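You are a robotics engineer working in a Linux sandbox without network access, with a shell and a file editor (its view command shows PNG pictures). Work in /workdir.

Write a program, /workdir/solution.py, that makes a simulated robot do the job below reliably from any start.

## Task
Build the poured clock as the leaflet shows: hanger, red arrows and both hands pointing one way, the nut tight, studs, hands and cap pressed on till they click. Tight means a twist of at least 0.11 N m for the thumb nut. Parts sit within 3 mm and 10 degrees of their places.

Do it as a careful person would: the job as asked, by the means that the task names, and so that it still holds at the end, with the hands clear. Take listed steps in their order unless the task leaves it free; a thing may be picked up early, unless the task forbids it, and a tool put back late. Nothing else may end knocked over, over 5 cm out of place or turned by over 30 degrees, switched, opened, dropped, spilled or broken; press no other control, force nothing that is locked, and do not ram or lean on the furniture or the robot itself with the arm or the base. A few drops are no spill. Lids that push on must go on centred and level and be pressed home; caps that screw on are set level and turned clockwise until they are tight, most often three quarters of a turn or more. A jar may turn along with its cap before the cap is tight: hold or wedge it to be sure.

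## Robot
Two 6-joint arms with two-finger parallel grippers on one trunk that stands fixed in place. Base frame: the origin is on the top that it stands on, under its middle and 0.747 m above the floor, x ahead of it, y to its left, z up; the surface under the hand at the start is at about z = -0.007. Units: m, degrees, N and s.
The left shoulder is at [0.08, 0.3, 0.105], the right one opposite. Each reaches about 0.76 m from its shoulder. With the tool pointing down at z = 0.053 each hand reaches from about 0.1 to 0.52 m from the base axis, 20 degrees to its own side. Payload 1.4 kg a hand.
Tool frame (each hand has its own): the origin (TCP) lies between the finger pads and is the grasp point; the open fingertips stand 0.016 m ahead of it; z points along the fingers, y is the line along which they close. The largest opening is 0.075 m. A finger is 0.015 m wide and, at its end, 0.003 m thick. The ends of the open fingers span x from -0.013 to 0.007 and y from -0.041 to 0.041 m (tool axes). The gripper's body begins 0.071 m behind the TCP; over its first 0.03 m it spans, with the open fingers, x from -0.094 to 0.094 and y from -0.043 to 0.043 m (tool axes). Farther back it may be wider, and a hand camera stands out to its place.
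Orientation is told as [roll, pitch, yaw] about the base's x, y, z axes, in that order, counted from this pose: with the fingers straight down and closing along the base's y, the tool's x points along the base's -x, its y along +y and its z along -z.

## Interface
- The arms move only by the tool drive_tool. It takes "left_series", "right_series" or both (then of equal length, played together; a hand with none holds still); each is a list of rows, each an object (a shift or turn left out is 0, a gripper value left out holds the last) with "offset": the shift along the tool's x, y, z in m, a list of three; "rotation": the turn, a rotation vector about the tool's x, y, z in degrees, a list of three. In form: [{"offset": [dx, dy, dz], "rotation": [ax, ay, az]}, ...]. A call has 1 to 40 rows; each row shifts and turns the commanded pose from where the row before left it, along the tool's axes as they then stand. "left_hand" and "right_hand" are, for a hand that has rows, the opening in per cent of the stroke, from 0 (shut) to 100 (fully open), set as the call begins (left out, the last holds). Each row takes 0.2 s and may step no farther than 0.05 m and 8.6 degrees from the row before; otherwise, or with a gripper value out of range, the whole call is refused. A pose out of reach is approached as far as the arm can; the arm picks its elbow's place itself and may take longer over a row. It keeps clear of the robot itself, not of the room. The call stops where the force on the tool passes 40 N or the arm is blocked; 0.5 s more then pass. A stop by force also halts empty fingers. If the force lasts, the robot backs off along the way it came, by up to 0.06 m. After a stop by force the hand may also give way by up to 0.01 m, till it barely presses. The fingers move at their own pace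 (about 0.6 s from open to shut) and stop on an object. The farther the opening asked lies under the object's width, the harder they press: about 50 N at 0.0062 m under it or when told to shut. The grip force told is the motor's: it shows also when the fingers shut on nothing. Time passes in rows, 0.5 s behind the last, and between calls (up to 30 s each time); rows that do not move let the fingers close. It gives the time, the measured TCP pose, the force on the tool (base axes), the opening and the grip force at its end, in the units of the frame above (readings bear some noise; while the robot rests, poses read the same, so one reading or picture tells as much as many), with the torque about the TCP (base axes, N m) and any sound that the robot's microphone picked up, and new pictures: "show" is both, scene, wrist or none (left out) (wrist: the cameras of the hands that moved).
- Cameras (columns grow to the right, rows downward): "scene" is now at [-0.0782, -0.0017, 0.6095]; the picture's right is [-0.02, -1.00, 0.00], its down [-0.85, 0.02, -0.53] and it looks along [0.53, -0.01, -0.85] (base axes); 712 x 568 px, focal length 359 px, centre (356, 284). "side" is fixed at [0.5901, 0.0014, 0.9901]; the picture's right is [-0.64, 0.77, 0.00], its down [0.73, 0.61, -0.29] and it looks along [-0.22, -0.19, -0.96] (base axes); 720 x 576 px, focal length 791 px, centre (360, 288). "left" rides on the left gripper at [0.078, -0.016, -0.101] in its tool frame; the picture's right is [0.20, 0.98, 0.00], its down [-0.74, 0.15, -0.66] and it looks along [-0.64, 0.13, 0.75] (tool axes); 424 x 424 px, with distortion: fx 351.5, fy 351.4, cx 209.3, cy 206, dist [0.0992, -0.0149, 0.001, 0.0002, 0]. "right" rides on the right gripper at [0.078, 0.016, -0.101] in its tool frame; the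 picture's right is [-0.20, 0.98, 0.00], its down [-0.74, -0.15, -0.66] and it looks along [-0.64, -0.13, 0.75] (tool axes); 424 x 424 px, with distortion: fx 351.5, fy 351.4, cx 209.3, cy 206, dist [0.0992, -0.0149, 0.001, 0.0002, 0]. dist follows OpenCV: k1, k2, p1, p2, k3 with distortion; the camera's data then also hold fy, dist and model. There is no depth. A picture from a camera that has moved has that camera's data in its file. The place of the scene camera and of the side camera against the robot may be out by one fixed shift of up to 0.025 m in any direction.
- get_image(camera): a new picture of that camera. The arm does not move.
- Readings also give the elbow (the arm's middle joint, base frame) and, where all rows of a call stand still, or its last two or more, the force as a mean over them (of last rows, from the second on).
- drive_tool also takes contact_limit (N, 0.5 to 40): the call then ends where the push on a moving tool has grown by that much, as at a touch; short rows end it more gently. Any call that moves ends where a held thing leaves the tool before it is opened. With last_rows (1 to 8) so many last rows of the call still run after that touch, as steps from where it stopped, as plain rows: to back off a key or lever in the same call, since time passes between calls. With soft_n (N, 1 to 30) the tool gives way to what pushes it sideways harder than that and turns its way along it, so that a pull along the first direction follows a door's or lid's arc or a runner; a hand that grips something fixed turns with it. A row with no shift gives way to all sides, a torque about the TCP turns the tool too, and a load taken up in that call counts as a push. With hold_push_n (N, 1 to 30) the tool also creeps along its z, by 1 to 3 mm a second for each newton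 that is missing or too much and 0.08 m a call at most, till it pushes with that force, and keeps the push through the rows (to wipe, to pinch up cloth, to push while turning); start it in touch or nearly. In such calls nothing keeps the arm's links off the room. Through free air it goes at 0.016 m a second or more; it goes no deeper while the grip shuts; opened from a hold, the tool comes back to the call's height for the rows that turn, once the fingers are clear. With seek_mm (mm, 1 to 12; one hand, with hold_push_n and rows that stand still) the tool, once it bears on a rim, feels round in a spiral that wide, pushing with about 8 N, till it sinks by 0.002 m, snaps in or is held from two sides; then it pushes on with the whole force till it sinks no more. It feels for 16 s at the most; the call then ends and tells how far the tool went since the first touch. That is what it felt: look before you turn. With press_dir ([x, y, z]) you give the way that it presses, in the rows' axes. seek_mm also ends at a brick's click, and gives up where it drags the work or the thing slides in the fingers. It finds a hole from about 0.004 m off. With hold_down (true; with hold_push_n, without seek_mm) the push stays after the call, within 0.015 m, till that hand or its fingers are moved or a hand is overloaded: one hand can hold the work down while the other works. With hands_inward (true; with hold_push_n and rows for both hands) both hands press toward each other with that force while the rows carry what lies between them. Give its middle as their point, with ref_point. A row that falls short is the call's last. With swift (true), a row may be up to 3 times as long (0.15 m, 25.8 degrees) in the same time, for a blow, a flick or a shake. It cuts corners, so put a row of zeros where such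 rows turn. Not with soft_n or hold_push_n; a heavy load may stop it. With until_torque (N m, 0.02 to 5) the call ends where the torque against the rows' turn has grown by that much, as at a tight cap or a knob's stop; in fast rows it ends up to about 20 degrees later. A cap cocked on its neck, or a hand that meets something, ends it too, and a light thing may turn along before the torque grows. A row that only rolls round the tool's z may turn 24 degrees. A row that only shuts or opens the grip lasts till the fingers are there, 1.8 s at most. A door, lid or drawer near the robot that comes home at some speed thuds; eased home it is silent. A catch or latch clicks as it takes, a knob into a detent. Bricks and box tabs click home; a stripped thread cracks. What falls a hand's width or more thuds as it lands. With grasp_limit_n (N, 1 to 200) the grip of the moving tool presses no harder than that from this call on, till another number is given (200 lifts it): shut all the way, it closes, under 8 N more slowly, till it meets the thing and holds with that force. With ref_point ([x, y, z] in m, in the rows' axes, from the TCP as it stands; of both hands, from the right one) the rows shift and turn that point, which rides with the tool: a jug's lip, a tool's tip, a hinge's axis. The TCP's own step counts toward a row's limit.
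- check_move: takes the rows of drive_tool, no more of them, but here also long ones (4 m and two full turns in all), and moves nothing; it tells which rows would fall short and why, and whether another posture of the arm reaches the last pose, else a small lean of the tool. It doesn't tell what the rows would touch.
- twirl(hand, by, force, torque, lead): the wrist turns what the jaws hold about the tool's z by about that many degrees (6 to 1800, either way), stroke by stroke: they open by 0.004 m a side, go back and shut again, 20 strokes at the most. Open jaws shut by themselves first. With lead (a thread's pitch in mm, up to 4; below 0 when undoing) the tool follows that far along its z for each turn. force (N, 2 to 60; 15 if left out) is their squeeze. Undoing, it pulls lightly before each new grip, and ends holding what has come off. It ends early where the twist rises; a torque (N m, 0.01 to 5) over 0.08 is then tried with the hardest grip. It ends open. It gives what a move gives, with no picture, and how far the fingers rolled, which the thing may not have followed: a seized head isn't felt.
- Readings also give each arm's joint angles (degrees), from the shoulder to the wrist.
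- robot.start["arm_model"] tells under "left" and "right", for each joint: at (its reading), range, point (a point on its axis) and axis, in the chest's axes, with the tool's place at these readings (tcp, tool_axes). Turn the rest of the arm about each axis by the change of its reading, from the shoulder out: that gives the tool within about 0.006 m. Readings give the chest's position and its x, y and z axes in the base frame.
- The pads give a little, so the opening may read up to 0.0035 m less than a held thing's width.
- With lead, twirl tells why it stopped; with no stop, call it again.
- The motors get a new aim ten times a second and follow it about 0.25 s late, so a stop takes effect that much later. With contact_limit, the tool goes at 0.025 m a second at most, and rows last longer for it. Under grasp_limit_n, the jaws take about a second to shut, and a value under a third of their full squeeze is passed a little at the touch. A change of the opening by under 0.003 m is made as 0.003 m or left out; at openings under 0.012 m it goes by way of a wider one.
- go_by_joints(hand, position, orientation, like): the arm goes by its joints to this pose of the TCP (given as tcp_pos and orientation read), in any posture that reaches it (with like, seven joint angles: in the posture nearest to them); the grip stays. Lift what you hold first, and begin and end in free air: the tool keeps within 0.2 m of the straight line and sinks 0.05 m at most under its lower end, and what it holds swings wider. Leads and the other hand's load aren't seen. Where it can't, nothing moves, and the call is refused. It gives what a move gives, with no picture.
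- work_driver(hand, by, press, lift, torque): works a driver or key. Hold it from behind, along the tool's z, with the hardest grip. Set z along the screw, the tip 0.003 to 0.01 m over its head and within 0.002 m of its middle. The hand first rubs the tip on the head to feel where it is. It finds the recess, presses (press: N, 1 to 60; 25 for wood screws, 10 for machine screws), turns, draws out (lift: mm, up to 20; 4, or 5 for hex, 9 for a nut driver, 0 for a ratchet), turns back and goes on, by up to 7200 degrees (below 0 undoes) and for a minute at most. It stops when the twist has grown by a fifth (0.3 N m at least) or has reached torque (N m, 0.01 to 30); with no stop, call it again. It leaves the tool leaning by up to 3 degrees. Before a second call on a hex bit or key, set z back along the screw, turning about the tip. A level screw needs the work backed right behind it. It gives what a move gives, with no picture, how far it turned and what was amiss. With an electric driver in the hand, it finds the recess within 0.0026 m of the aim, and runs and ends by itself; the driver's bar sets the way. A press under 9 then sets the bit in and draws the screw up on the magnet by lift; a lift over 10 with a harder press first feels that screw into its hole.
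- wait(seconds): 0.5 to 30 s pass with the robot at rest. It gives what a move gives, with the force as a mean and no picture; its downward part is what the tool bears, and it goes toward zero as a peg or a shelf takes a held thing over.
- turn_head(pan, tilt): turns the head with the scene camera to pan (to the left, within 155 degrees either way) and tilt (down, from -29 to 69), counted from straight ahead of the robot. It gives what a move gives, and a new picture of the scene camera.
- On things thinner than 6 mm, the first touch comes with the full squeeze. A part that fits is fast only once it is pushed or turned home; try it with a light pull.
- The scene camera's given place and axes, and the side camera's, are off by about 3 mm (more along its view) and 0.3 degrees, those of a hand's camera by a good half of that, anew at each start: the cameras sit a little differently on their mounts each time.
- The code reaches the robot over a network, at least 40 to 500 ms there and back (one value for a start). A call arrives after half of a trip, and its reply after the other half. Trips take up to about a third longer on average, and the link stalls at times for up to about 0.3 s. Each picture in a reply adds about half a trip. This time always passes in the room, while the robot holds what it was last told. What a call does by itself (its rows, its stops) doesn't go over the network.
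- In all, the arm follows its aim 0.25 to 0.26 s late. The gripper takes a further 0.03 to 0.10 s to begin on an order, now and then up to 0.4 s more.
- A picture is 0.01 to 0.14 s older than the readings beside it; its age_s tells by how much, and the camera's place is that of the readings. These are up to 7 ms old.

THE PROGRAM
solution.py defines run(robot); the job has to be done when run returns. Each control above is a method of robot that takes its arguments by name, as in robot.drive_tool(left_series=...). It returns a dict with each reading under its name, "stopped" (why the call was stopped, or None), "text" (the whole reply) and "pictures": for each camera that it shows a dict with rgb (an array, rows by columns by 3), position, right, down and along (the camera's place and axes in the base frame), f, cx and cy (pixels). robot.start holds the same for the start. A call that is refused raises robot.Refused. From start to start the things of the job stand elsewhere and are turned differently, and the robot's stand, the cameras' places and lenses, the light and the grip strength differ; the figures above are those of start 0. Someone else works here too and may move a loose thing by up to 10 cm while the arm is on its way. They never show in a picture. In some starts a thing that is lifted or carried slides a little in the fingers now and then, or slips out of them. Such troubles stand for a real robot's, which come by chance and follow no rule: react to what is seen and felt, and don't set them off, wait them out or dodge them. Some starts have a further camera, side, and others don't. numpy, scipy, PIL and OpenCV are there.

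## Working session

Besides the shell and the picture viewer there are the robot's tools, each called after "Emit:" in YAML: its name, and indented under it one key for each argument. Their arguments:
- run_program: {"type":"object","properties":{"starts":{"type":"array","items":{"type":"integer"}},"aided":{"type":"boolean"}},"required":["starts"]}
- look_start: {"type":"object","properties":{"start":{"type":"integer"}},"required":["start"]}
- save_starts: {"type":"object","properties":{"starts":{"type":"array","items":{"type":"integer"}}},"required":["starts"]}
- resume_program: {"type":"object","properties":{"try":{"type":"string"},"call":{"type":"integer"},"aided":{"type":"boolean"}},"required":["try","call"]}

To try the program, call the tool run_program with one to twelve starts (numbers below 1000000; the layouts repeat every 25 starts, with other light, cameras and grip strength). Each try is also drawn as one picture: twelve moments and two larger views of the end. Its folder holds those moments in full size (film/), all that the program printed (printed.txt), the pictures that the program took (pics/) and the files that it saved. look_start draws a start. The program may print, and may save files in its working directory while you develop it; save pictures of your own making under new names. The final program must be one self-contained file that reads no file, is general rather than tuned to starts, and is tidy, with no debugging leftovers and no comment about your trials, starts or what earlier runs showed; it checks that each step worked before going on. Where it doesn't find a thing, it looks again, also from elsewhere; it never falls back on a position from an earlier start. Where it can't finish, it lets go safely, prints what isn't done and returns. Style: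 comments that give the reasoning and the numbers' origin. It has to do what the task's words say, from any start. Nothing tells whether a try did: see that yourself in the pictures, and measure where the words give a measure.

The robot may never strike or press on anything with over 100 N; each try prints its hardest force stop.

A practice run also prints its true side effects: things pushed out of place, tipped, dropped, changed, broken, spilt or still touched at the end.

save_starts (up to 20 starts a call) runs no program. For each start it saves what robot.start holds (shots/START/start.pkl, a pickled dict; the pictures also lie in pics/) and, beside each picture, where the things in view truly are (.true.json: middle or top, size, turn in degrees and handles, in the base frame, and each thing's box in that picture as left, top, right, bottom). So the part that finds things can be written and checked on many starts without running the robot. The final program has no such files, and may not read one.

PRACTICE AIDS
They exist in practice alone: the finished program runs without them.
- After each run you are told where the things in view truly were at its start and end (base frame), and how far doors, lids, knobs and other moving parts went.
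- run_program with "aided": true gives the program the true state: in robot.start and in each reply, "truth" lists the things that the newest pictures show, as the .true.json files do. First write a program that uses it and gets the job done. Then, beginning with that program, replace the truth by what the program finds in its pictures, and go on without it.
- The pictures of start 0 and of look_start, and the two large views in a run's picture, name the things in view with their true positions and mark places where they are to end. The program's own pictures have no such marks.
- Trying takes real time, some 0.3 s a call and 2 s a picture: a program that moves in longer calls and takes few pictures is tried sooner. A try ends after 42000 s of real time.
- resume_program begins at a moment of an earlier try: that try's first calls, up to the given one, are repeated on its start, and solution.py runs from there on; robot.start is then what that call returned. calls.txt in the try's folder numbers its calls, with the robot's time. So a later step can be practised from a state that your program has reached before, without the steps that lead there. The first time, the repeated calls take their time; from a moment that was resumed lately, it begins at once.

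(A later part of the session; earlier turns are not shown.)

View /workdir/runs/098_start219/film.png

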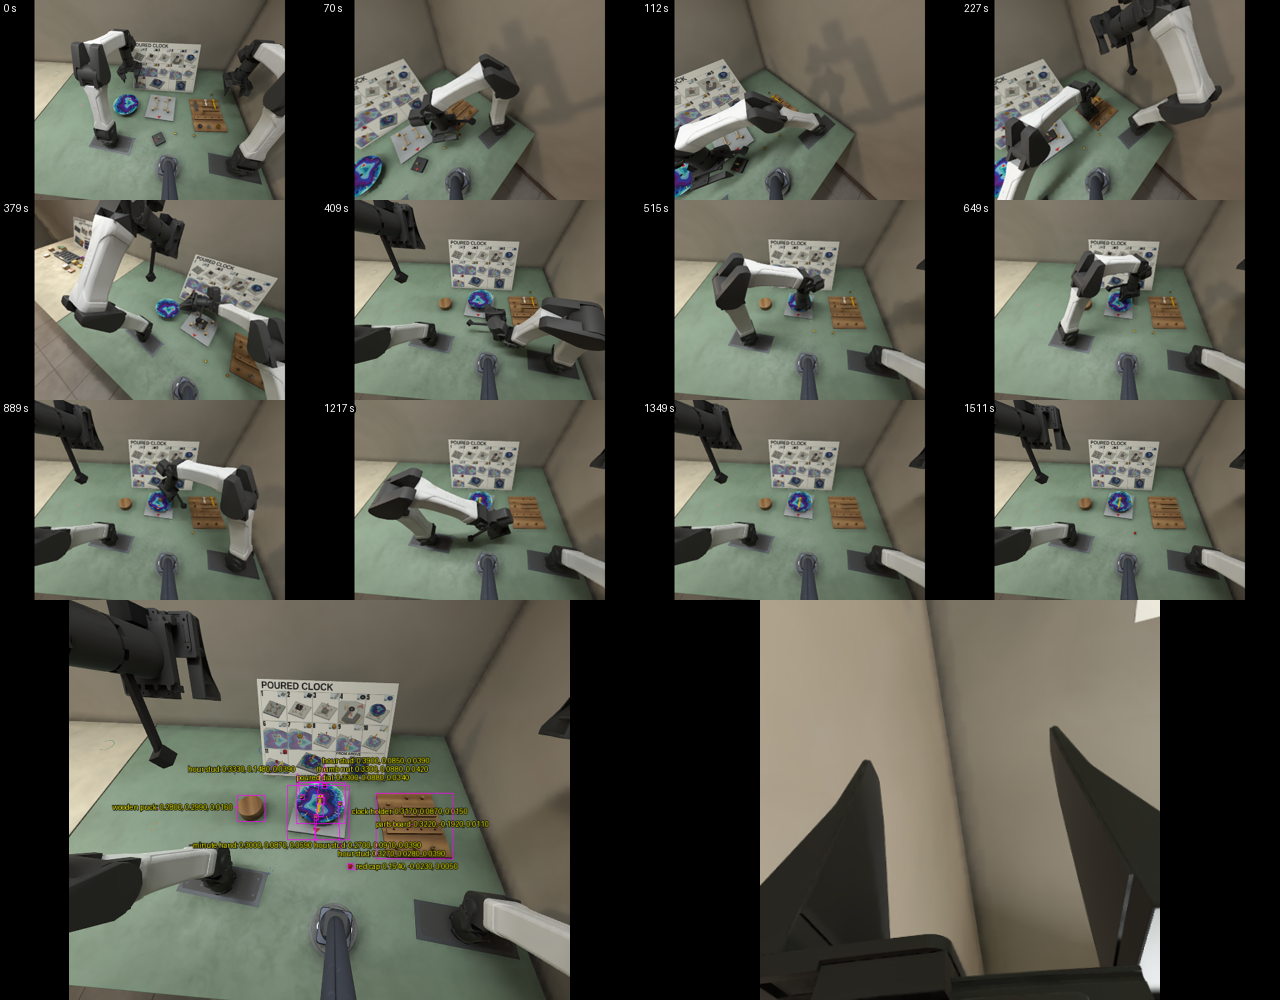

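```bash
cd /workdir; ls runs/098_start219 runs/098_start210; ls runs/098_start219/pics | wc -l; ls runs/098_start210/pics | wc -l; tail -5 runs/098_start219/calls.txt | cut -c1-300; ls dev; cat dev/hooks.py; cat dev/build.py; cat keep/stub.py
```

```text
runs/098_start210:
calls.txt
film
film.png
pics
printed.txt
solution.py

runs/098_start219:
calls.txt
film
film.png
pics
printed.txt
solution.py
748
476
1114 1502.6 s check_move
1115 1505.6 s drive_tool
1116 1505.7 s get_image
1117 1506.4 s check_move
1118 1510.7 s drive_tool
E
G
L
S
__pycache__
armfit.py
avg_side.py
bc.py
bc0.pkl
bc11.pkl
bc15.pkl
bc19.pkl
bc20.pkl
bc5.pkl
bs.py
bs2.py
build.py
cam.py
ck.py
clr.py
colors.py
dialC.pkl
dialba.py
e.py
ed.py
fing.py
fingba.py
fingba2.py
geo.pkl
geo.py
geoba.py
geoq.pkl
gr.py
hooks.py
k1.py
k2.py
k3.py
k4.py
kd.py
ke.py
ki.py
kin.py
lay.py
leaf.py
lf.py
lint.py
live.py
m1.py
m10.py
m11.py
m12.py
m13.py
m2.py
m3.py
m4.py
m5.py
m6.py
m7.py
m8.py
m9.py
masks.pkl
mo.py
mont.py
mv.py
mv2.py
off.py
old_handling.py
ov.py
ov2.py
p_j4.py
prog.py
r1.py
r2.py
r3.py
rl.py
runs.py
s4.py
s5.py
src_ctx13
src_ctx14
src_ctx15
step.pkl
step.py
step2.py
step3.py
t1.py
t_ba.py
t_cls.py
t_cm.py
t_dial.py
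t_gam.py
t_gold.py
t_hands.py
t_hang.py
t_head.py
t_hy.py
t_hy2.py
t_id.py
t_id2.py
t_ly.py
t_map.py
t_map2.py
t_plan.py
t_self.py
t_self2.py
t_shaft.py
t_spin.py
truth.py
vs.py
z1.py
z2.py
z3.py
# ---- dev hooks
import pickle,os,time,json,traceback,sys
np.set_printoptions(suppress=True,linewidth=200,precision=2)
cv2.setNumThreads(1)
class DEV: out=None;save=False;npic=0;last=None;ov=None;truth={};robot=None;line='';patience=3;F=12;until=None;t0=time.time()
def log(*a):
    flush_picture()
    if DEV.out: print(*a,file=DEV.out,flush=True)
def flush_picture():
    if DEV.line and DEV.out: print(f'   p{DEV.npic}:'+DEV.line,file=DEV.out,flush=True)
    if DEV.line and DEV.save and DEV.ov is not None: cv2.imwrite(f'ov/{DEV.npic:03d}.jpg',DEV.ov,[cv2.IMWRITE_JPEG_QUALITY,88])
    DEV.line=''
def log_picture(world,picture):
    if picture is DEV.last: return
    flush_picture();DEV.last=picture;DEV.npic+=1;DEV.line=' '
    DEV.ov=cv2.resize(picture.rgb[...,::-1],None,fx=2,fy=2,interpolation=cv2.INTER_CUBIC)
    if DEV.save:
        os.makedirs('ov',exist_ok=True);arm=[a for a in world.arms if a.camera is picture.camera]
        pickle.dump((world,arm[0] if arm else None,DEV.robot.data[id(picture.rgb)]),open(f'ov/{DEV.npic:03d}.pkl','wb'))
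def log_fit(picture,outline,share,colour,merit,mean,cov):
    t=outline.thing;d=t.belief.mean-mean;s=np.sqrt(np.diag(cov))+1e-9;m=np.sqrt(abs((d/s)@np.linalg.solve(cov/np.outer(s,s)+1e-9*np.eye(len(d)),d/s)))
    DEV.line+=f" {t.name[:4]}{'' if merit else '!'}({len(outline.edges)} {share:.2f} {colour:.1f} m{m:.1f})"
    if DEV.ov is not None and picture is DEV.last:
        for u in outline.trace(t.within(picture.camera))[0]:
            if abs(u).max()<2000: cv2.circle(DEV.ov,tuple(np.round(((u+.5)*2-.5)*16).astype(int)),13,(0,255,0) if merit else (255,0,255),-1,cv2.LINE_AA,4)
def extras(r): return {k:v for k,v in r.items() if not k.startswith(('left_','right_','chest','head','left j','right j')) and k not in('stopped','text','time','truth','pictures')}
def log_move(arm,n,options,r):
    if DEV.save:
        with open('moves.pkl','ab') as f: pickle.dump(dict(n=DEV.robot.n,rows=n,side=arm.side,aim=arm.aim,slack=arm.slack,cmd=joints_for(arm.side,arm.command),q=arm.joints,F=r[arm.name+'_ft_force'],T=r[arm.name+'_wrist_torque'],trim=arm.trim,t=r['time'],stopped=r['stopped']),f)
    o={k:v for k,v in options.items() if k!='show'}
    log(f"  c{DEV.robot.n} {arm.name[0]} {n}r at",arm.pose[:3,3].round(1),'lag',(arm.command[:3,3]-arm.reading[:3,3]).round(1),'F',np.array(r[arm.name+'_ft_force']).round(0),f'op {arm.opening:.1f}',o or '',r['stopped'] or '',extras(r) or '')
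class Proxy:
    def __init__(s,r): s.r=r;s.start=r.start;s.Refused=r.Refused;s.n=0;s.data={};s.note(r.start)
    def __reduce__(s): return (the_robot,())
    def note(s,r):
        for p in (r.get('pictures') or {}).values(): s.data[id(p['rgb'])]=p
        while len(s.data)>12: s.data.pop(next(iter(s.data)))
        if r.get('truth'): DEV.truth=r['truth']
    def __getattr__(s,k):
        f=getattr(s.r,k)
        def g(**a):
            s.n+=1;r=f(**a);s.note(r);return r
        return g
def the_robot(): return DEV.robot
def log_truth(*things):
    for t in things:
        c=[o for o in DEV.truth if o['name'].endswith(t.name)]
        if c:
            p=apply(t.pose,(t.shape.corners.min(0)+t.shape.corners.max(0))[None]/2)[0];o=min(c,key=lambda o:norm(np.array(o['centre'])*1e3-p))
            log('   TRUE',t.name,np.array(o['centre'])*1e3,'z',np.array(o['foot_top_z'])*1e3,'yaw',o['yaw'],'tilt',o.get('tilt'),'| est',p.round(1),f'yaw {yaw_of(t.pose)/DEG:.1f} tilt {tilt_of(t.pose)/DEG:.1f}')
def checkpoint(job,tag):
    log(f'== {tag} call {DEV.robot.n} real {time.time()-DEV.t0:.0f}s cpu {time.process_time():.0f}s')
    os.makedirs('ck',exist_ok=True);pickle.dump((job,DEV.npic),open(f'ck/{DEV.robot.n}.pkl','wb'))
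def upgrade(job):
    for t in job.things: t.shape=SHAPES[t.name]
    job.__dict__.setdefault('pulled',False);job.__dict__.setdefault('sought',None)
    for o in [job]+job.arms: o.robot=DEV.robot
    if not hasattr(job,'walls'): job.walls=Relief(-np.inf);job.walls.heights[:,job.beyond_walls]=2000
    return job
Relief.__getstate__=lambda s:np.packbits(s.heights>1000)
Relief.__setstate__=lambda s,b:setattr(s,'heights',np.float32(np.where(np.unpackbits(b).reshape(3,*Relief.SIZE),2000,-np.inf)))
def dev_run(robot):
    DEV.robot=Proxy(robot);DEV.out=open('log.txt','w');DEV.save=True;job=None
    if robot.start.get('time',1)>0.5:
        import types;sys.modules['ck']=types.SimpleNamespace(NoRobot=type('N',(),{}))
        tr,n=open('/workdir/dev/resume.txt').read().split();DEV.robot.n=int(n);job,DEV.npic=pickle.load(open(f'/workdir/runs/{tr}/ck/{n}.pkl','rb'))
        upgrade(job)
    try: main(DEV.robot,job)
    except Exception: log(traceback.format_exc());print("CRASH",traceback.format_exc()[-100:])
    log('end',DEV.robot.n,'calls',DEV.npic,'pictures',f'real {time.time()-DEV.t0:.0f}s cpu {time.process_time():.0f}s')
def main(robot,job):
    (job or Job(robot)).build()
Job.__getstate__=lambda s:{**s.__dict__,'last':None}
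Thing.__getstate__=lambda s:{**s.__dict__,'shape':None}
"""python dev/build.py [final] [main file]  ->  solution.py ; always writes dev/prog.py (importable dev build)"""
import glob,sys,re
src='\n\n'.join(open(f).read() for f in sorted(glob.glob('/workdir/src/*.py')))
open('/workdir/dev/prog.py','w').write(src+'\n\n'+open('/workdir/dev/hooks.py').read())
if 'final' in sys.argv:
    open('/workdir/solution.py','w').write(''.join(l for l in src.splitlines(True) if not l.rstrip().endswith('#dev')))
elif len(sys.argv)>1:
    extra=open('/workdir/dev/'+sys.argv[1]).read() if sys.argv[1].endswith('.py') else ''
    open('/workdir/dev/live.py','w').write(open('/workdir/dev/prog.py').read()+'\n'+extra)
    open('/workdir/solution.py','w').write("import sys,importlib.util as u\ndef run(robot):\n    s=u.spec_from_file_location('prog','/workdir/dev/live.py');m=u.module_from_spec(s);sys.modules['prog']=m;s.loader.exec_module(m);m.dev_run(robot)\n")
import sys,importlib.util as u
def run(robot):
    s=u.spec_from_file_location('prog','/workdir/dev/live.py');m=u.module_from_spec(s);sys.modules['prog']=m;s.loader.exec_module(m);m.dev_run(robot)
```

```bash
cd /workdir; cat src/i_planning.py
```

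```text
# ------------------------------------------------------------------ choosing grips

# For each part: its width between the pads, and the height on it at which it is held.
HOLDS = {"movement": (56, 10.5), "hanger": (22, -1.2), "rubber washer": (24, -0.3),
         "dial": (5, 2.5), "steel washer": (20, -1), "thumb nut": (22.5, 3), "stud": (12, 11),
         "hour hand": (15, 4.8), "minute hand": (15, 4.8), "cap": (12, 6), "board": (24, 14.5)}
TURNS = turn(Z, np.arange(0, 360, 10) * DEG)
REGRASP = 4                             # the cost of setting a part down to take it anew
ASKEW = np.sin(11 * DEG)                # pads that slant more don't square a part up
FAR = 655                               # from an arm's axis, where the usual grips grow unsure
MOST_PULL = 42                          # the board may end 50 mm out of place
RIM_WAY = 38                            # the fingers come at the dial's rim from this far
RIM_DROP = 9.5                          # and this far over it, to keep the lower one off the table


def gap_for(name):
    """The opening with which the fingers go round a part."""
    return HOLDS[name][0] + (27 if name == "dial" else 11)


def pinch(height, leans):
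    """Tool poses that have a point of the z axis 3.5 mm inside the fingers' lowest corner."""
    point = np.zeros(np.shape(leans) + (6,))
    point[..., X], point[..., Z] = np.clip(1.5 + 3 * np.sin(2 * leans), -0.5, 4), FINGER[0, 0] - 3.5
    tools = leaning(0, leans) @ twist(-point)
    tools[..., Z, 3] += height + 2 * np.cos(leans)
    return tools


def off_flats(tools):
    """A clock hand's hub grips like an octagon with a corner toward the blade. Gives how far the
    pads are off its flats, which is about how far their squeeze may turn it."""
    return abs(np.arctan2(tools[..., X, Y], tools[..., Y, Y]) % (np.pi / 4) - np.pi / 8)


def grips(name):
    """Tool poses in a part's axes, and their costs when turned about its axis by TURNS."""
    if name == "dial":
        # It is wider than the stroke, so it is pinched at its rim with the hand on its side.
        # Skewed by over 20 degrees, it has its hole at the very edge of the camera's view.
        skews, sides = grid((-20, 0, 20, 30), (-1, 1)).T
        tools = (shift(-68, 0, 2.5) @ leaning(-skews * sides * DEG, np.pi / 2)
                 @ turn(Z, sides * np.pi / 2))
        return tools, np.outer(((skews - 4) / 25) ** 2 + 7 * (skews > 20), np.ones(len(TURNS)))
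    tools = pinch(HOLDS[name][1], np.r_[-40:40:4, 40:66:2] * DEG)
    ways = np.zeros(len(TURNS))
    if name in KNOBS:
        # One that has fallen over is taken and set down with the hand leaning opposite ways.
        # The fingertips' corners then have to stay within both its side and its end.
        leans = np.outer([-1, 1], np.r_[42:66:3, 70:125:10, 129:151:3, 165]).ravel() * DEG
        over = leaning(0, leans)
        corners = apply(over, np.array([[-4, 0, 16.5], [7, 0, 16.5]]))
        over[:, X, 3] = np.sign(leans) * (5.2 - abs(corners[..., X]).max(1))
        over[:, Z, 3] = np.where(abs(leans) < 95 * DEG,
                                 HOLDS[name][1] - 4.5 - corners[..., Z].min(1),
                                 SHAPES[name].corners[:, Z].max() - 1 - corners[..., Z].max(1))
        return np.r_[tools, over], np.repeat([0, 2], [len(tools), len(over)])[:, None] + ways
    if name == "movement":
        ways[np.arange(len(TURNS)) % 9 > 0] = np.inf
    elif name == "hanger":              # by its edges, beside the hole or clear of the movement
        ways[1:] = np.inf
        places = [shift(y=y) @ TURNS[way] for y in (4, 43) for way in (9, 27)]
        return (np.concatenate([place @ tools for place in places]),
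                np.repeat([0, 0, 1.5, 1.5], len(tools))[:, None] + ways)
    elif name.endswith("hand"):         # on its flats, and with no finger over the blade
        ways = 1.5 * (off_flats(TURNS) > 5 * DEG) + 1.2 * (abs(TURNS[:, X, X]) > 0.6)
    return tools, np.tile(ways, (len(tools), 1))


def rim_tip(angle):
    return shift(-75) @ turn(Y, angle) @ shift(75, 0, RIM_DROP)


def attitudes(name, taking):
    """How a grip may be tipped against a part that lies free, with the costs."""
    if name == "dial":                  # so steep that the gripper's body clears the table
        return [(rim_tip(angle), (2 * angle) ** 4) for angle in DEG * np.arange(13, 36, 3)]
    options, middle = [(np.eye(4), 0)], HOLDS[name][1]
    if taking and middle < 3.5:         # off its pedestal, the fingers can't reach below it
        options.append((shift(z=3.5 - middle), 14 if middle < -0.5 else 6))
    if taking and name in PRESSED + ("thumb nut",):
        # Rolled, the hand reaches farther, but may have to take the part anew.
        options += [(shift(z=middle + (angle / 32) ** 2) @ turn(X, angle * DEG) @ shift(z=-middle),
                     3 + (angle / 12) ** 2 + REGRASP * (abs(angle) > 8))
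                    for angle in ((-8, 8) if name in KNOBS else np.r_[-44:-7:6, 8:45:6])]
    return options


def on_blade(part, tools):
    """Whether an open finger would stand on the blade of a clock hand."""
    if not part.name.endswith("hand"):
        return False
    x, y, z = np.moveaxis(apply(tools, finger_points(gap_for(part.name))[:24]), -1, 0)
    return ((abs(x) < 8) & (y > 6) & (z < 1.8)).any(-1)


def topples(lying):
    """A knob that is to lie on its side may be let go of on its edge; it settles by itself."""
    return [(inv(lying) @ shift(z=6 + abs(angle) / 10) @ turn(Y, angle * DEG) @ shift(z=-6) @ lying,
             abs(angle) / 12) for angle in range(-24, 25, 12)]


class Station:
    """A place where a part is taken up or set down, turned by any of TURNS. The part has to
    go straight up or down below the height top, and is let go of under the height end;
    the hand makes for the height aim."""

    def __init__(self, parent, local, tips, top=0.0, end=1.2, aim=-2.0, lying=np.eye(4)):
        self.parent, self.local, self.lying = parent, local, lying
        self.top, self.end, self.aim = top, end, aim
        self.tips, self.tip_costs = (np.array(each) for each in zip(*tips))
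        self.poses = local @ TURNS @ lying
        # The hand's heading for [way of the grip, turn of the part].
        steps = np.arange(len(TURNS))
        self.heading = (steps[:, None] * (lying[Z, Z] > 0.5) + steps) % len(TURNS)
        self.barred = np.zeros(len(TURNS))          # the cost of letting the part lie so
        self.onward = np.zeros(len(TURNS))          # the cost of the rest of its way
        self.is_seat = False


class Planner(Finder):
    def awkwardness(self, arm, relief, tools, gap, lift, spare=3 * DEG):
        """Cost of working at these tool poses and up to lift over them; inf if impossible."""
        flat = tools.reshape(-1, 4, 4)
        cost = np.full(len(flat), np.inf)
        # Where the camera or the gripper's back would be under the table, nothing else counts.
        backs = apply(flat, np.array([[100, 0, -90], [-93, 0, -71]]))[..., Z].min(1)
        some = np.flatnonzero(backs > self.table.pose[Z, 3])
        joints = arm.joints_at(np.array([flat[some], raised(flat[some], lift)]))
        room = np.minimum(joint_room(joints), np.nan_to_num(joints[..., 2]) - STRAIGHT).min(0)
        fine = room > spare
        if fine.any():
            flat, joints, room = flat[some[fine]], joints[0, fine], room[fine]
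            crowding = relief.crowding(arm, flat, gap)
            cost[some[fine]] = (np.where(crowding >= BLOCKED, np.inf, 0.7 * crowding)
                                + 4 * np.exp((STRAIGHT - joints[:, 2]) / (16 * DEG))
                                + 2 * np.exp(-room / (5 * DEG)) + 0.1 * (joints[:, 4:] ** 2).sum(1)
                                + 2 * (1 + flat[:, Z, Z]))
        return cost.reshape(tools.shape[:-2])

    def station_costs(self, arm, relief, part, station, tools, spare=3 * DEG):
        """Costs of the grips at a station as [grip, heading, tip]."""
        low = (station.end if station.top else 0) + 2.5 * (part is arm.held)
        tools = raised(station.parent.pose @ station.poses[:, None] @ station.tips
                       @ tools[:, None, None], low)
        gap = gap_for(part.name)
        cost = self.awkwardness(arm, relief, tools, gap, station.top + 10 - low, spare)
        if part.name == "dial":
            cost = np.maximum(cost, self.awkwardness(arm, relief, tools @ shift(z=-RIM_WAY),
                                                     gap, 20, spare))
        if station.is_seat and part.name in PRESSED:
            camera = (tools @ arm.camera.local)[..., :3, 3]
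            # To press, the soft wrist is aimed far inward, where the camera would meet the foot.
            cost += np.interp(norm(camera[..., :2] - arm.axis, axis=-1), (120, 190), (4, 0))
            # From low down it sees neither the dial's holes nor which way a blade points.
            height = camera[..., Z] - (station.parent.pose @ station.local)[Z, 3] - low
            if part.name == "stud":
                cost += np.interp(height, (0, 35), (3, 0))
            elif part.name.endswith("hand"):
                cost += np.interp(height, (36, 41, 60), (10, 1, 0))
        return cost + station.tip_costs

    def station_of(self, part):
        """Where the part is now."""
        top = 50 if part.name == "dial" else 0 if part.root is part else 7
        on_movement = part.within(self.kit["movement"])[:3, 3]
        if part.name != "movement" and norm(on_movement[:2]) < 6:
            top = SHAFT[-1][1] - on_movement[Z]
        return Station(part, np.eye(4), attitudes(part.name, True), top, 0)

    def free_spots(self, part):
        """Clear places on the table: between the arms, and in easy reach of each."""
        relief, floor = self.relief(self.arms[0], [part]), self.table.pose[Z, 3]
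        room = Relief.CELL * cv2.distanceTransform(np.uint8(relief.heights[0] < floor + 1),
                                                   cv2.DIST_L2, 5)[::5, ::5]
        points = Relief.ORIGIN + 5 * Relief.CELL * np.argwhere(room >= 0)
        room = room.ravel() - norm(part.shape.corners[:, :2], axis=1).max()
        merit, spots = np.where(room > 15, np.minimum(room, 80), -np.inf), []
        for wish in [(280, 0)] * 2 + [(330, 330), (330, -330)] * 2:
            best = np.argmax(merit - 0.25 * norm(points - wish, axis=1))
            spots.append(points[best])
            merit[norm(points - points[best], axis=1) < 110] = -np.inf
        return spots

    def rests(self, part, seat):
        """Where the part can be set down on its way, to be taken with another grip or hand."""
        tips = attitudes(part.name, False)
        if part.name == "dial":
            on_puck = raised(self.kit["puck"].within(self.table), 35)
            return [Station(self.table, on_puck, tips, 0, 3)]
        if part.name == "hanger":       # it can't be taken off the table, and won't lie on a post
            rest = Station(seat.parent, seat.local, tips, seat.top, seat.end, seat.aim)
            # Unless its tail sticks out squarely, a finger lands on the movement's corner.
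            skew = np.arccos(abs(TURNS[:, X, :2]).max(1)) / DEG
            rest.barred = np.interp(skew, (0, 10, 21), (0, 0.5, 4), right=np.inf)
            return [rest]
        if part.name.endswith("washer"):
            return [Station(self.kit["board"], shift(*ON_BOARD[part.name][:2], 18), tips, 7, 3, 0)]
        stands = tilt_of(part.pose) < 0.7 and part.root.parent is self.table
        ways = resting_poses(part)[:1 if stands else 2]
        ways = [(ways[0], tips)] + [(lying, topples(lying)) for way in ways[1:]
                                    for lying in (way, way @ turn(Z, np.pi))]
        return [Station(self.table, shift(*spot), tips, lying=lying)
                for spot in self.free_spots(part) for lying, tips in ways]

    def plan(self, part, seats, detour=False):
        """The stations on the part's way with their onward costs, by value iteration, and
        the best first grip as its cost, its arm and its pose in the part's axes."""
        tools, own = grips(part.name)
        reliefs = [self.relief(arm, [part]) for arm in self.arms]

        def costs(station):             # [arm, grip, heading, tip]
            return np.array([self.station_costs(arm, relief, part, station, tools)
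                             for arm, relief in zip(self.arms, reliefs)])

        def carried():                  # [arm, grip, way]
            return own + np.min([(table + station.onward).min(-1)
                                 for station, table in tables.items()], 0)

        here = self.station_of(part)
        poses = TURNS[:, None] @ here.tips @ tools[:, None, None]
        first = costs(here) + np.where(on_blade(part, poses), np.inf, 0)
        tables = {seat: costs(seat).min(-1)[..., seat.heading] for seat in seats}
        if detour or (first + carried()[..., None]).min() > first.min() + REGRASP + 4:
            rests = self.rests(part, seats[0])
            for rest in rests:
                rest.onward[:] = np.inf
                tables[rest] = costs(rest).min(-1)[..., rest.heading]
            for _ in range(3):
                onward = REGRASP + carried()[..., None]
                for rest in rests:
                    rest.onward = rest.barred + (tables[rest] + onward).min((0, 1, 2))
        total = first + carried()[..., None]

        def likeness(pose):
            return np.exp(-(norm(poses[..., :3, :3] - pose[:3, :3], axis=(3, 4)) / 0.4) ** 2)

        for arm, tool in self.failed:
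            total[self.arms.index(arm)] += 3 * likeness(inv(part.pose) @ tool)
        for tries in range(200):        # near the robot, its own check has the last word
            side, grip, way, tip = np.unravel_index(total.argmin(), total.shape)
            arm, tool = self.arms[side], part.pose @ poses[grip, way, tip]
            if total.min() == np.inf or isinstance(part.parent, Arm):
                break
            self.make_way_for(arm)
            steps = circle(12 if tries < 20 else 4, corners=4)
            around = [shift(*step) for step in steps] + [shift(z=11)]
            before = shift(z=-RIM_WAY * (part.name == "dial"))
            if arm.allows(arm.joints_at(np.r_[[tool @ before], around @ tool])):
                break
            if arm.opening > gap_for(part.name) + 4:    # the check goes by the present opening
                arm.set_opening(gap_for(part.name))
                continue
            total[side] += likeness(poses[grip, way, tip])
            total[side, grip, way, tip] = np.inf
        if total.min() == np.inf and len(tables) == len(seats):
            return self.plan(part, seats, detour=True)
        log("plan", part.name, self.arms[side].name, "lean", round(tilt_of(tools[grip] @ DOWN) / DEG), "way", way, "tip", tip, "cost", total.min().round(1), "pick", first.min().round(1), len(tables), "stations")  #dev
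        return list(tables), total.min(), arm, inv(part.pose) @ tool

    def plan_scoop(self, knob):
        """Far out, the camera looks so flatly that it tells a knob's distance poorly, and the
        hand may have to roll to reach it. So the knob is taken like a ball, however it lies, with
        the lower finger down at its foot. Gives the arm and the grip, if there is one."""
        rolls, leans = grid(np.arange(-45, 46, 3), np.arange(-42, 58, 3)).T * DEG
        middle = apply(knob.pose, np.array([[0, 0, 9 if knob.name == "stud" else 5]]))[0]
        tools = shift(*middle) @ turn(Z, np.c_[0:360:6] * DEG) @ turn(X, rolls) @ pinch(0, leans)
        gap, foot = gap_for(knob.name), apply(knob.pose, knob.shape.corners)[:, Z].min()
        rise = foot + 1.3 - apply(tools, finger_points(gap)[:12])[..., Z].min(-1)
        tools[..., Z, 3] += rise
        # The pads widen backward, so too far is better than too short.
        tools[..., :2, 3] += tools[..., :2, Z] * np.clip(1 - rise / 2, 1, 3)[..., None]
        own = (rolls / (12 * DEG)) ** 2 + rise + 3 * abs(tools[..., :3, Y] @ knob.pose[:3, Z])
        costs = np.array([own + self.awkwardness(arm, self.relief(arm, [knob]), tools, gap, 10)
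                          for arm in self.arms])
        side, way, tip = np.unravel_index(costs.argmin(), costs.shape)
        log("plan scoop", rolls[tip] / DEG, leans[tip] / DEG, rise[way, tip].round(1), costs.min().round(1))  #dev
        return costs.min() < np.inf and (self.arms[side], inv(knob.pose) @ tools[way, tip])

    def plan_pull(self, part):
        """The arm, its grip on the board's middle bar, and the clear way along the table that
        brings a part on the board nearest to it."""
        board = self.kit["board"]
        arm = min(self.arms, key=lambda arm: norm(part.pose[:2, 3] - arm.axis))
        inward = arm.axis - part.pose[:2, 3]
        others = self.relief(arm, [thing for thing in self.things if thing.root is board])
        top = apply(board.pose, at_height(grid(range(-90, 91, 10), range(-110, 111, 10)), 6))
        lengths, angles = grid(np.linspace(0, MOST_PULL, 6), np.arange(-60, 61, 15) * DEG).T
        ways = lengths[:, None] * turn(Z, angles + np.arctan2(inward[Y], inward[X]))[:, :3, X]
        touching = top[:, Z] < others.height(top + ways[:, None], 1)
        gains = lengths * np.cos(angles) * (touching <= touching[0]).all(1)
        way = ways[gains.argmax()]
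        grips = np.concatenate([shift(x, -30) @ TURNS[side] @ pinch(14.5, np.r_[-40:60:4] * DEG)
                                for x in (-60, -20, 20, 60) for side in (0, 18)])
        tools, gap = board.pose @ grips, gap_for(board.name)
        cost = (self.awkwardness(arm, self.relief(arm), tools, gap, 15)
                + self.awkwardness(arm, others, shift(*way) @ tools, gap, 15))
        log("plan pull", way, gains.max(), cost.min())  #dev
        return gains.max() > 10 and cost.min() < np.inf and (arm, grips[cost.argmin()], way)

    def choose_place(self, arm, stations):
        """The best station for the held part as it truly sits in the fingers, and the pose
        in the axes of the station's parent to which it is brought."""
        part = arm.held
        grip, relief = inv(part.within(arm)), self.relief(arm)
        ahead = -grip[:2, 3] if part.name == "dial" else [grip[Y, Y], -grip[X, Y]]
        way = round(np.arctan2(ahead[Y], ahead[X]) / (10 * DEG)) % len(TURNS)
        askew = part.name != "dial" and abs(grip[Z, Y]) > ASKEW
        best = np.inf, None, None
        for station in stations:
            if askew and station.is_seat:
                continue
            heading = station.heading[way]
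            cost = station.onward[:, None] + self.station_costs(
                arm, relief, part, station, (TURNS[-way] @ grip)[None], 0.3 * DEG)[0, heading]
            step, tip = np.unravel_index(cost.argmin(), cost.shape)
            if cost.min() < best[0]:
                best = (cost.min(), station,
                        station.poses[heading[step]] @ station.tips[tip] @ TURNS[-way])
        return best[1:]

    def seats(self, part):
        """Where the part belongs; a stud may go into any free hole."""
        z, *heights = SEATS[part.name]
        level = [(turn(Y, 10 * DEG * (part.name == "dial")), 0)]    # as tipped as its hole allows
        if part.name == "movement":
            seats = [Station(self.kit["holder"], shift(z=z), level, 6.2, *heights)]
        elif part.name == "stud":
            taken = [stud.local[:2, 3] for stud in self.studs if stud in self.done]
            seats = [Station(self.kit["dial"], hole, level, 4.6, *heights)
                     for hole in raised(HOLES, z)
                     if all(norm(hole[:2, 3] - other) > 10 for other in taken)]
        else:
            # Screwing the nut down drags these two clockwise by a few degrees.
            local = shift(z=z) @ turn(Z, {"hanger": 4, "dial": 3}.get(part.name, 0) * DEG)
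            seats = [Station(self.kit["movement"], local, level, SHAFT[-1][1] - z, *heights)]
        for seat in seats:
            seat.is_seat = True
            seat.onward[1:] = 0 if part.name in ROUND else np.inf
        return seats
```

```bash
cd /workdir; for s in 211 212 213 214 215 216 217 218; do rm -rf runs/098_start$s/pics; done; rm -rf runs/097_*/{ov,ck,pics,film}; cd dev; python build.py run; cat ../solution.py; find /workdir -type f | wc -l
```

```text
import sys,importlib.util as u
def run(robot):
    s=u.spec_from_file_location('prog','/workdir/dev/live.py');m=u.module_from_spec(s);sys.modules['prog']=m;s.loader.exec_module(m);m.dev_run(robot)
3948
```

Emit:
run_program:
  starts: [210,219]
  aided: true

```text
start 210: the program ran to its end; ended at 1085 s after 653 calls; force stops 0; side effects: none; picture: runs/099_start210/film.png
truly, at the start (base frame, m): clock holder middle [0.389, 0.05, 0.009], turned 110.0 degrees; clock movement middle [0.268, 0.36, 0.021], turned -34.0 degrees; steel hanger middle [0.426, -0.151, 0.011], turned -92.0 degrees; rubber washer middle [0.287, -0.145, 0.012], turned 178.0 degrees; poured dial middle [0.429, 0.308, 0.03], turned -166.0 degrees; steel washer middle [0.285, -0.195, 0.011], turned 178.0 degrees; thumb nut middle [0.283, -0.245, 0.014], turned 178.0 degrees; hour stud middle [0.232, 0.001, -0.001], turned 13.0 degrees; hour stud middle [0.197, -0.217, -0.001], turned 71.0 degrees; hour stud middle [0.171, -0.117, -0.001], turned -118.0 degrees; hour stud middle [0.53, -0.179, -0.001], turned -22.0 degrees; hour hand middle [0.441, -0.217, 0.014], turned 88.0 degrees; minute hand middle [0.425, -0.266, 0.014], turned 88.0 degrees; red cap middle [0.593, -0.173, -0.002], turned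 143.0 degrees; wooden puck middle [0.429, 0.308, 0.01], turned 154.0 degrees; parts board middle [0.37, -0.209, 0.005], turned -92.0 degrees
truly, at the end (base frame, m): clock holder middle [0.389, 0.05, 0.009], turned 110.0 degrees; clock movement middle [0.401, 0.054, 0.033], turned 110.0 degrees; steel hanger middle [0.379, 0.045, 0.022], turned 112.0 degrees; rubber washer middle [0.401, 0.054, 0.024], turned -158.0 degrees; poured dial middle [0.4, 0.054, 0.028], turned 111.0 degrees; steel washer middle [0.401, 0.054, 0.031], turned -160.0 degrees; thumb nut middle [0.401, 0.054, 0.036], turned -163.0 degrees; hour stud middle [0.379, 0.11, 0.033], turned 43.0 degrees; hour stud middle [0.457, 0.075, 0.033], turned -68.0 degrees; hour stud middle [0.422, -0.002, 0.033], turned -146.0 degrees; hour hand middle [0.386, 0.048, 0.046], turned 111.0 degrees; minute hand middle [0.373, 0.043, 0.053], turned 111.0 degrees; red cap middle [0.401, 0.054, 0.062], turned -166.0 degrees; wooden puck middle [0.429, 0.308, 0.01], turned 154.0 degrees; parts board middle [0.37, -0.209, 0.005], turned -92.0 degrees
The clock is built.

start 219: the program ran to its end; ended at 1133 s after 784 calls; force stops 0; side effects: none; picture: runs/099_start219/film.png
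truly, at the start (base frame, m): clock holder middle [0.317, 0.087, 0.015], turned 91.0 degrees; clock movement middle [0.119, 0.063, 0.027], turned 37.0 degrees; steel hanger middle [0.365, -0.125, 0.017], turned -80.0 degrees; rubber washer middle [0.228, -0.148, 0.018], turned -170.0 degrees; poured dial middle [0.28, 0.299, 0.036], turned -110.0 degrees; steel washer middle [0.236, -0.197, 0.017], turned -170.0 degrees; thumb nut middle [0.245, -0.246, 0.02], turned -170.0 degrees; hour stud middle [0.318, -0.171, 0.013], turned 156.0 degrees; hour stud middle [0.165, -0.02, 0.005], turned 99.0 degrees; hour stud middle [0.173, -0.119, 0.005], turned 9.0 degrees; hour stud middle [0.48, -0.233, 0.005], turned -128.0 degrees; hour hand middle [0.393, -0.186, 0.02], turned 100.0 degrees; minute hand middle [0.388, -0.237, 0.02], turned 100.0 degrees; red cap middle [0.119, 0.356, 0.004], turned 112.0 degrees; wooden puck middle [0.28, 0.299, 0.016], turned -150.0 degrees; parts board middle [0.322, -0.193, 0.011], turned -80.0 degrees
truly, at the end (base frame, m): clock holder middle [0.317, 0.087, 0.015], turned 91.0 degrees; clock movement middle [0.33, 0.088, 0.039], turned 91.0 degrees; steel hanger middle [0.305, 0.088, 0.028], turned 90.0 degrees; rubber washer middle [0.329, 0.088, 0.03], turned -163.0 degrees; poured dial middle [0.329, 0.088, 0.034], turned 88.0 degrees; steel washer middle [0.329, 0.088, 0.037], turned -146.0 degrees; thumb nut middle [0.33, 0.088, 0.042], turned -119.0 degrees; hour stud middle [0.389, 0.085, 0.039], turned -165.0 degrees; hour stud middle [0.331, 0.148, 0.039], turned 177.0 degrees; hour stud middle [0.269, 0.09, 0.039], turned 38.0 degrees; hour stud middle [0.327, 0.028, 0.039], turned -90.0 degrees; hour hand middle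 [0.314, 0.088, 0.052], turned 90.0 degrees; minute hand middle [0.3, 0.087, 0.059], turned 91.0 degrees; red cap middle [0.33, 0.088, 0.068], turned -167.0 degrees; wooden puck middle [0.28, 0.299, 0.016], turned -150.0 degrees; parts board middle [0.322, -0.193, 0.011], turned -80.0 degrees
The clock is built.
```

```bash
cd /workdir; ls runs/098_start219/pics | grep png | sed 's/.png//' | tr '\n' ' ' | sed 's/_left/L/g;s/_right/R/g;s/_scene/S/g' | cut -c1-2600; echo; ls runs/098_start210/pics | grep png | sed 's/.png//' | tr '\n' ' ' | sed 's/_left/L/g;s/_right/R/g;s/_scene/S/g'; echo; cat dev/mo.py; cat runs/098_start219/pics/300*.json
```

```text
000L 000R 000S 000_side 001L 004L 005R 009R 010S 011S 012S 016L 019L 023L 027L 033R 035R 039R 042R 046R 049R 052R 056R 059R 063R 067R 071R 074R 078S 079S 082R 083S 086R 089R 095L 098L 1000L 1002L 1004L 1006L 1012R 1017L 1019L 1021L 1023L 1025L 1027L 102L 1034R 105L 1060L 1062L 1073L 1076L 1079L 1084L 1086L 1088L 108L 1090L 1095L 1098L 1100L 1102L 1104L 1106L 1108L 1110L 1113L 1115L 1117L 1119L 1121L 1123L 1125L 1127L 1129L 112L 1131L 1137R 1142L 1144L 1146L 1148L 1150L 1152L 1157L 1159L 115L 1171L 1174L 119L 122L 128L 136L 139L 142L 145L 149L 153L 156L 161L 163L 166L 171L 174L 176L 179L 181L 184L 186L 189L 191L 193L 196L 198L 201L 203L 205L 207L 209L 211L 215L 217L 219L 221L 224L 227L 229L 231L 233L 235L 237L 239L 242L 245L 250L 252L 254L 260L 263L 265L 267L 269L 271L 273L 276L 278L 281L 286R 289R 291R 293R 295R 300S 301R 305S 306R 308S 309R 311S 312R 321R 324R 326R 328R 330R 333R 335R 337R 342S 343R 347S 348R 350S 351R 353S 354R 356S 357R 359S 360R 362S 363R 365S 366R 374R 379R 381R 383R 388R 392R 394R 396R 398R 400R 402R 404R 406R 408R 411R 417R 419R 421R 426R 429R 431R 433R 435R 437R 439R 442R 448L 450L 459L 461L 470L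 472L 481L 483L 485L 494L 496L 498L 507L 509L 511L 520L 522L 531L 533L 542L 544L 553L 555L 561L 567L 569L 571L 576L 579L 581L 583L 585L 587L 589L 591L 594L 602L 607R 609R 611R 613R 616R 618R 620R 622R 624R 633R 640L 642L 644L 646L 648L 650L 655L 658L 660L 662L 664L 674L 679R 681R 683R 686R 688R 690R 692R 694R 696R 698R 700R 708R 710R 712R 714R 718R 720R 722R 724R 726R 728R 730R 732R 734R 738R 740R 742R 744R 747R 749R 751R 753R 755R 757R 760R 762R 764R 766R 768R 770R 772R 778R 787L 789L 791L 793L 795L 797L 799L 801L 803L 808L 813L 815L 826L 829L 832L 835L 840L 847L 849L 852L 855L 860L 863L 865L 867L 872L 875L 877L 879L 881L 883L 885L 887L 889L 891L 897R 923L 925L 937L 940L 943L 948L 950L 952L 957L 960L 962L 964L 966L 968L 970L 976R 981L 984L 986L 988L 990L 992L 994L 996L 998L 

000L 000R 000S 000_side 001L 004L 005R 009R 010S 011S 012S 016L 019L 024L 027L 033R 036R 039R 043R 047R 054L 060R 063R 067R 070R 074R 077R 084L 089L 092L 096L 099L 103L 106L 110L 112L 115L 117L 120L 123L 125L 127L 129L 132L 134L 136L 139L 142L 148R 150R 152R 155R 158R 160R 162R 164R 166R 168R 171R 173R 175R 177R 181R 186L 188L 191L 193L 196L 198L 201L 203L 205L 207L 209L 211L 215L 220R 222R 224R 226R 228R 232R 234R 236R 238R 240R 242R 245R 247R 249R 251R 253R 256R 259R 261R 263R 265R 267R 272S 273R 277S 278R 280S 281R 283S 284R 286S 287R 289S 290R 292S 293R 301R 305R 307R 309R 311R 314R 317R 319R 321R 323R 325R 327R 329R 333R 336R 338R 340R 342R 345R 347R 349R 351R 354R 356R 358R 360R 362R 365R 371L 373L 382L 384L 393L 395L 397L 406L 408L 417L 419L 428L 430L 439L 441L 450L 452L 460L 462L 464L 473L 475L 482L 484L 490L 496L 498L 500L 505L 508L 510L 513L 515L 524L 531R 533R 535R 540R 543R 545R 547R 549R 552R 554R 562R 564R 566R 568R 571R 573R 575R 577R 579R 588R 595L 597L 599L 604L 607L 609L 611L 613L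 620L 626R 628R 630R 633R 635R 637R 639R 641R 643R 645R 652R 654R 656R 658R 661R 664R 666R 668R 670R 672R 674R 681R 683R 685R 687R 689R 691R 694R 696R 698R 700R 702R 704R 707R 715R 
"""mo.py cols size RUN:id[:cx,cy,half] ..."""
import sys,cv2,numpy as np,glob
cols,size=int(sys.argv[1]),int(sys.argv[2]);ims=[];run=None
for a in sys.argv[3:]:
    p=a.split(':');run=p[0] or run;im=cv2.imread(sorted(glob.glob(f'/workdir/runs/{run}'))[-1]+f'/ov/{int(p[1]):03d}.jpg')
    if len(p)>2: x,y,h=[2*int(v) for v in p[2].split(',')];im=im[max(0,y-h):y+h,max(0,x-h):x+h]
    im=cv2.resize(im,(size,size),interpolation=cv2.INTER_AREA if im.shape[0]>size else cv2.INTER_CUBIC);cv2.putText(im,run[9:]+':'+p[1],(3,14),0,.5,(0,255,255));ims.append(im)
ims+=[0*ims[0]]*(-len(ims)%cols)
cv2.imwrite('/workdir/v/a.png',np.vstack([np.hstack(ims[i:i+cols]) for i in range(0,len(ims),cols)]))
{"position": [-0.0886, 0.0598, 0.6221], "right": [0.6419, -0.7668, 0.0], "down": [-0.5868, -0.4912, -0.6437], "along": [0.4936, 0.4132, -0.7653], "f": 317.3, "cx": 356.0, "cy": 284.0, "age_s": 0.022}
```

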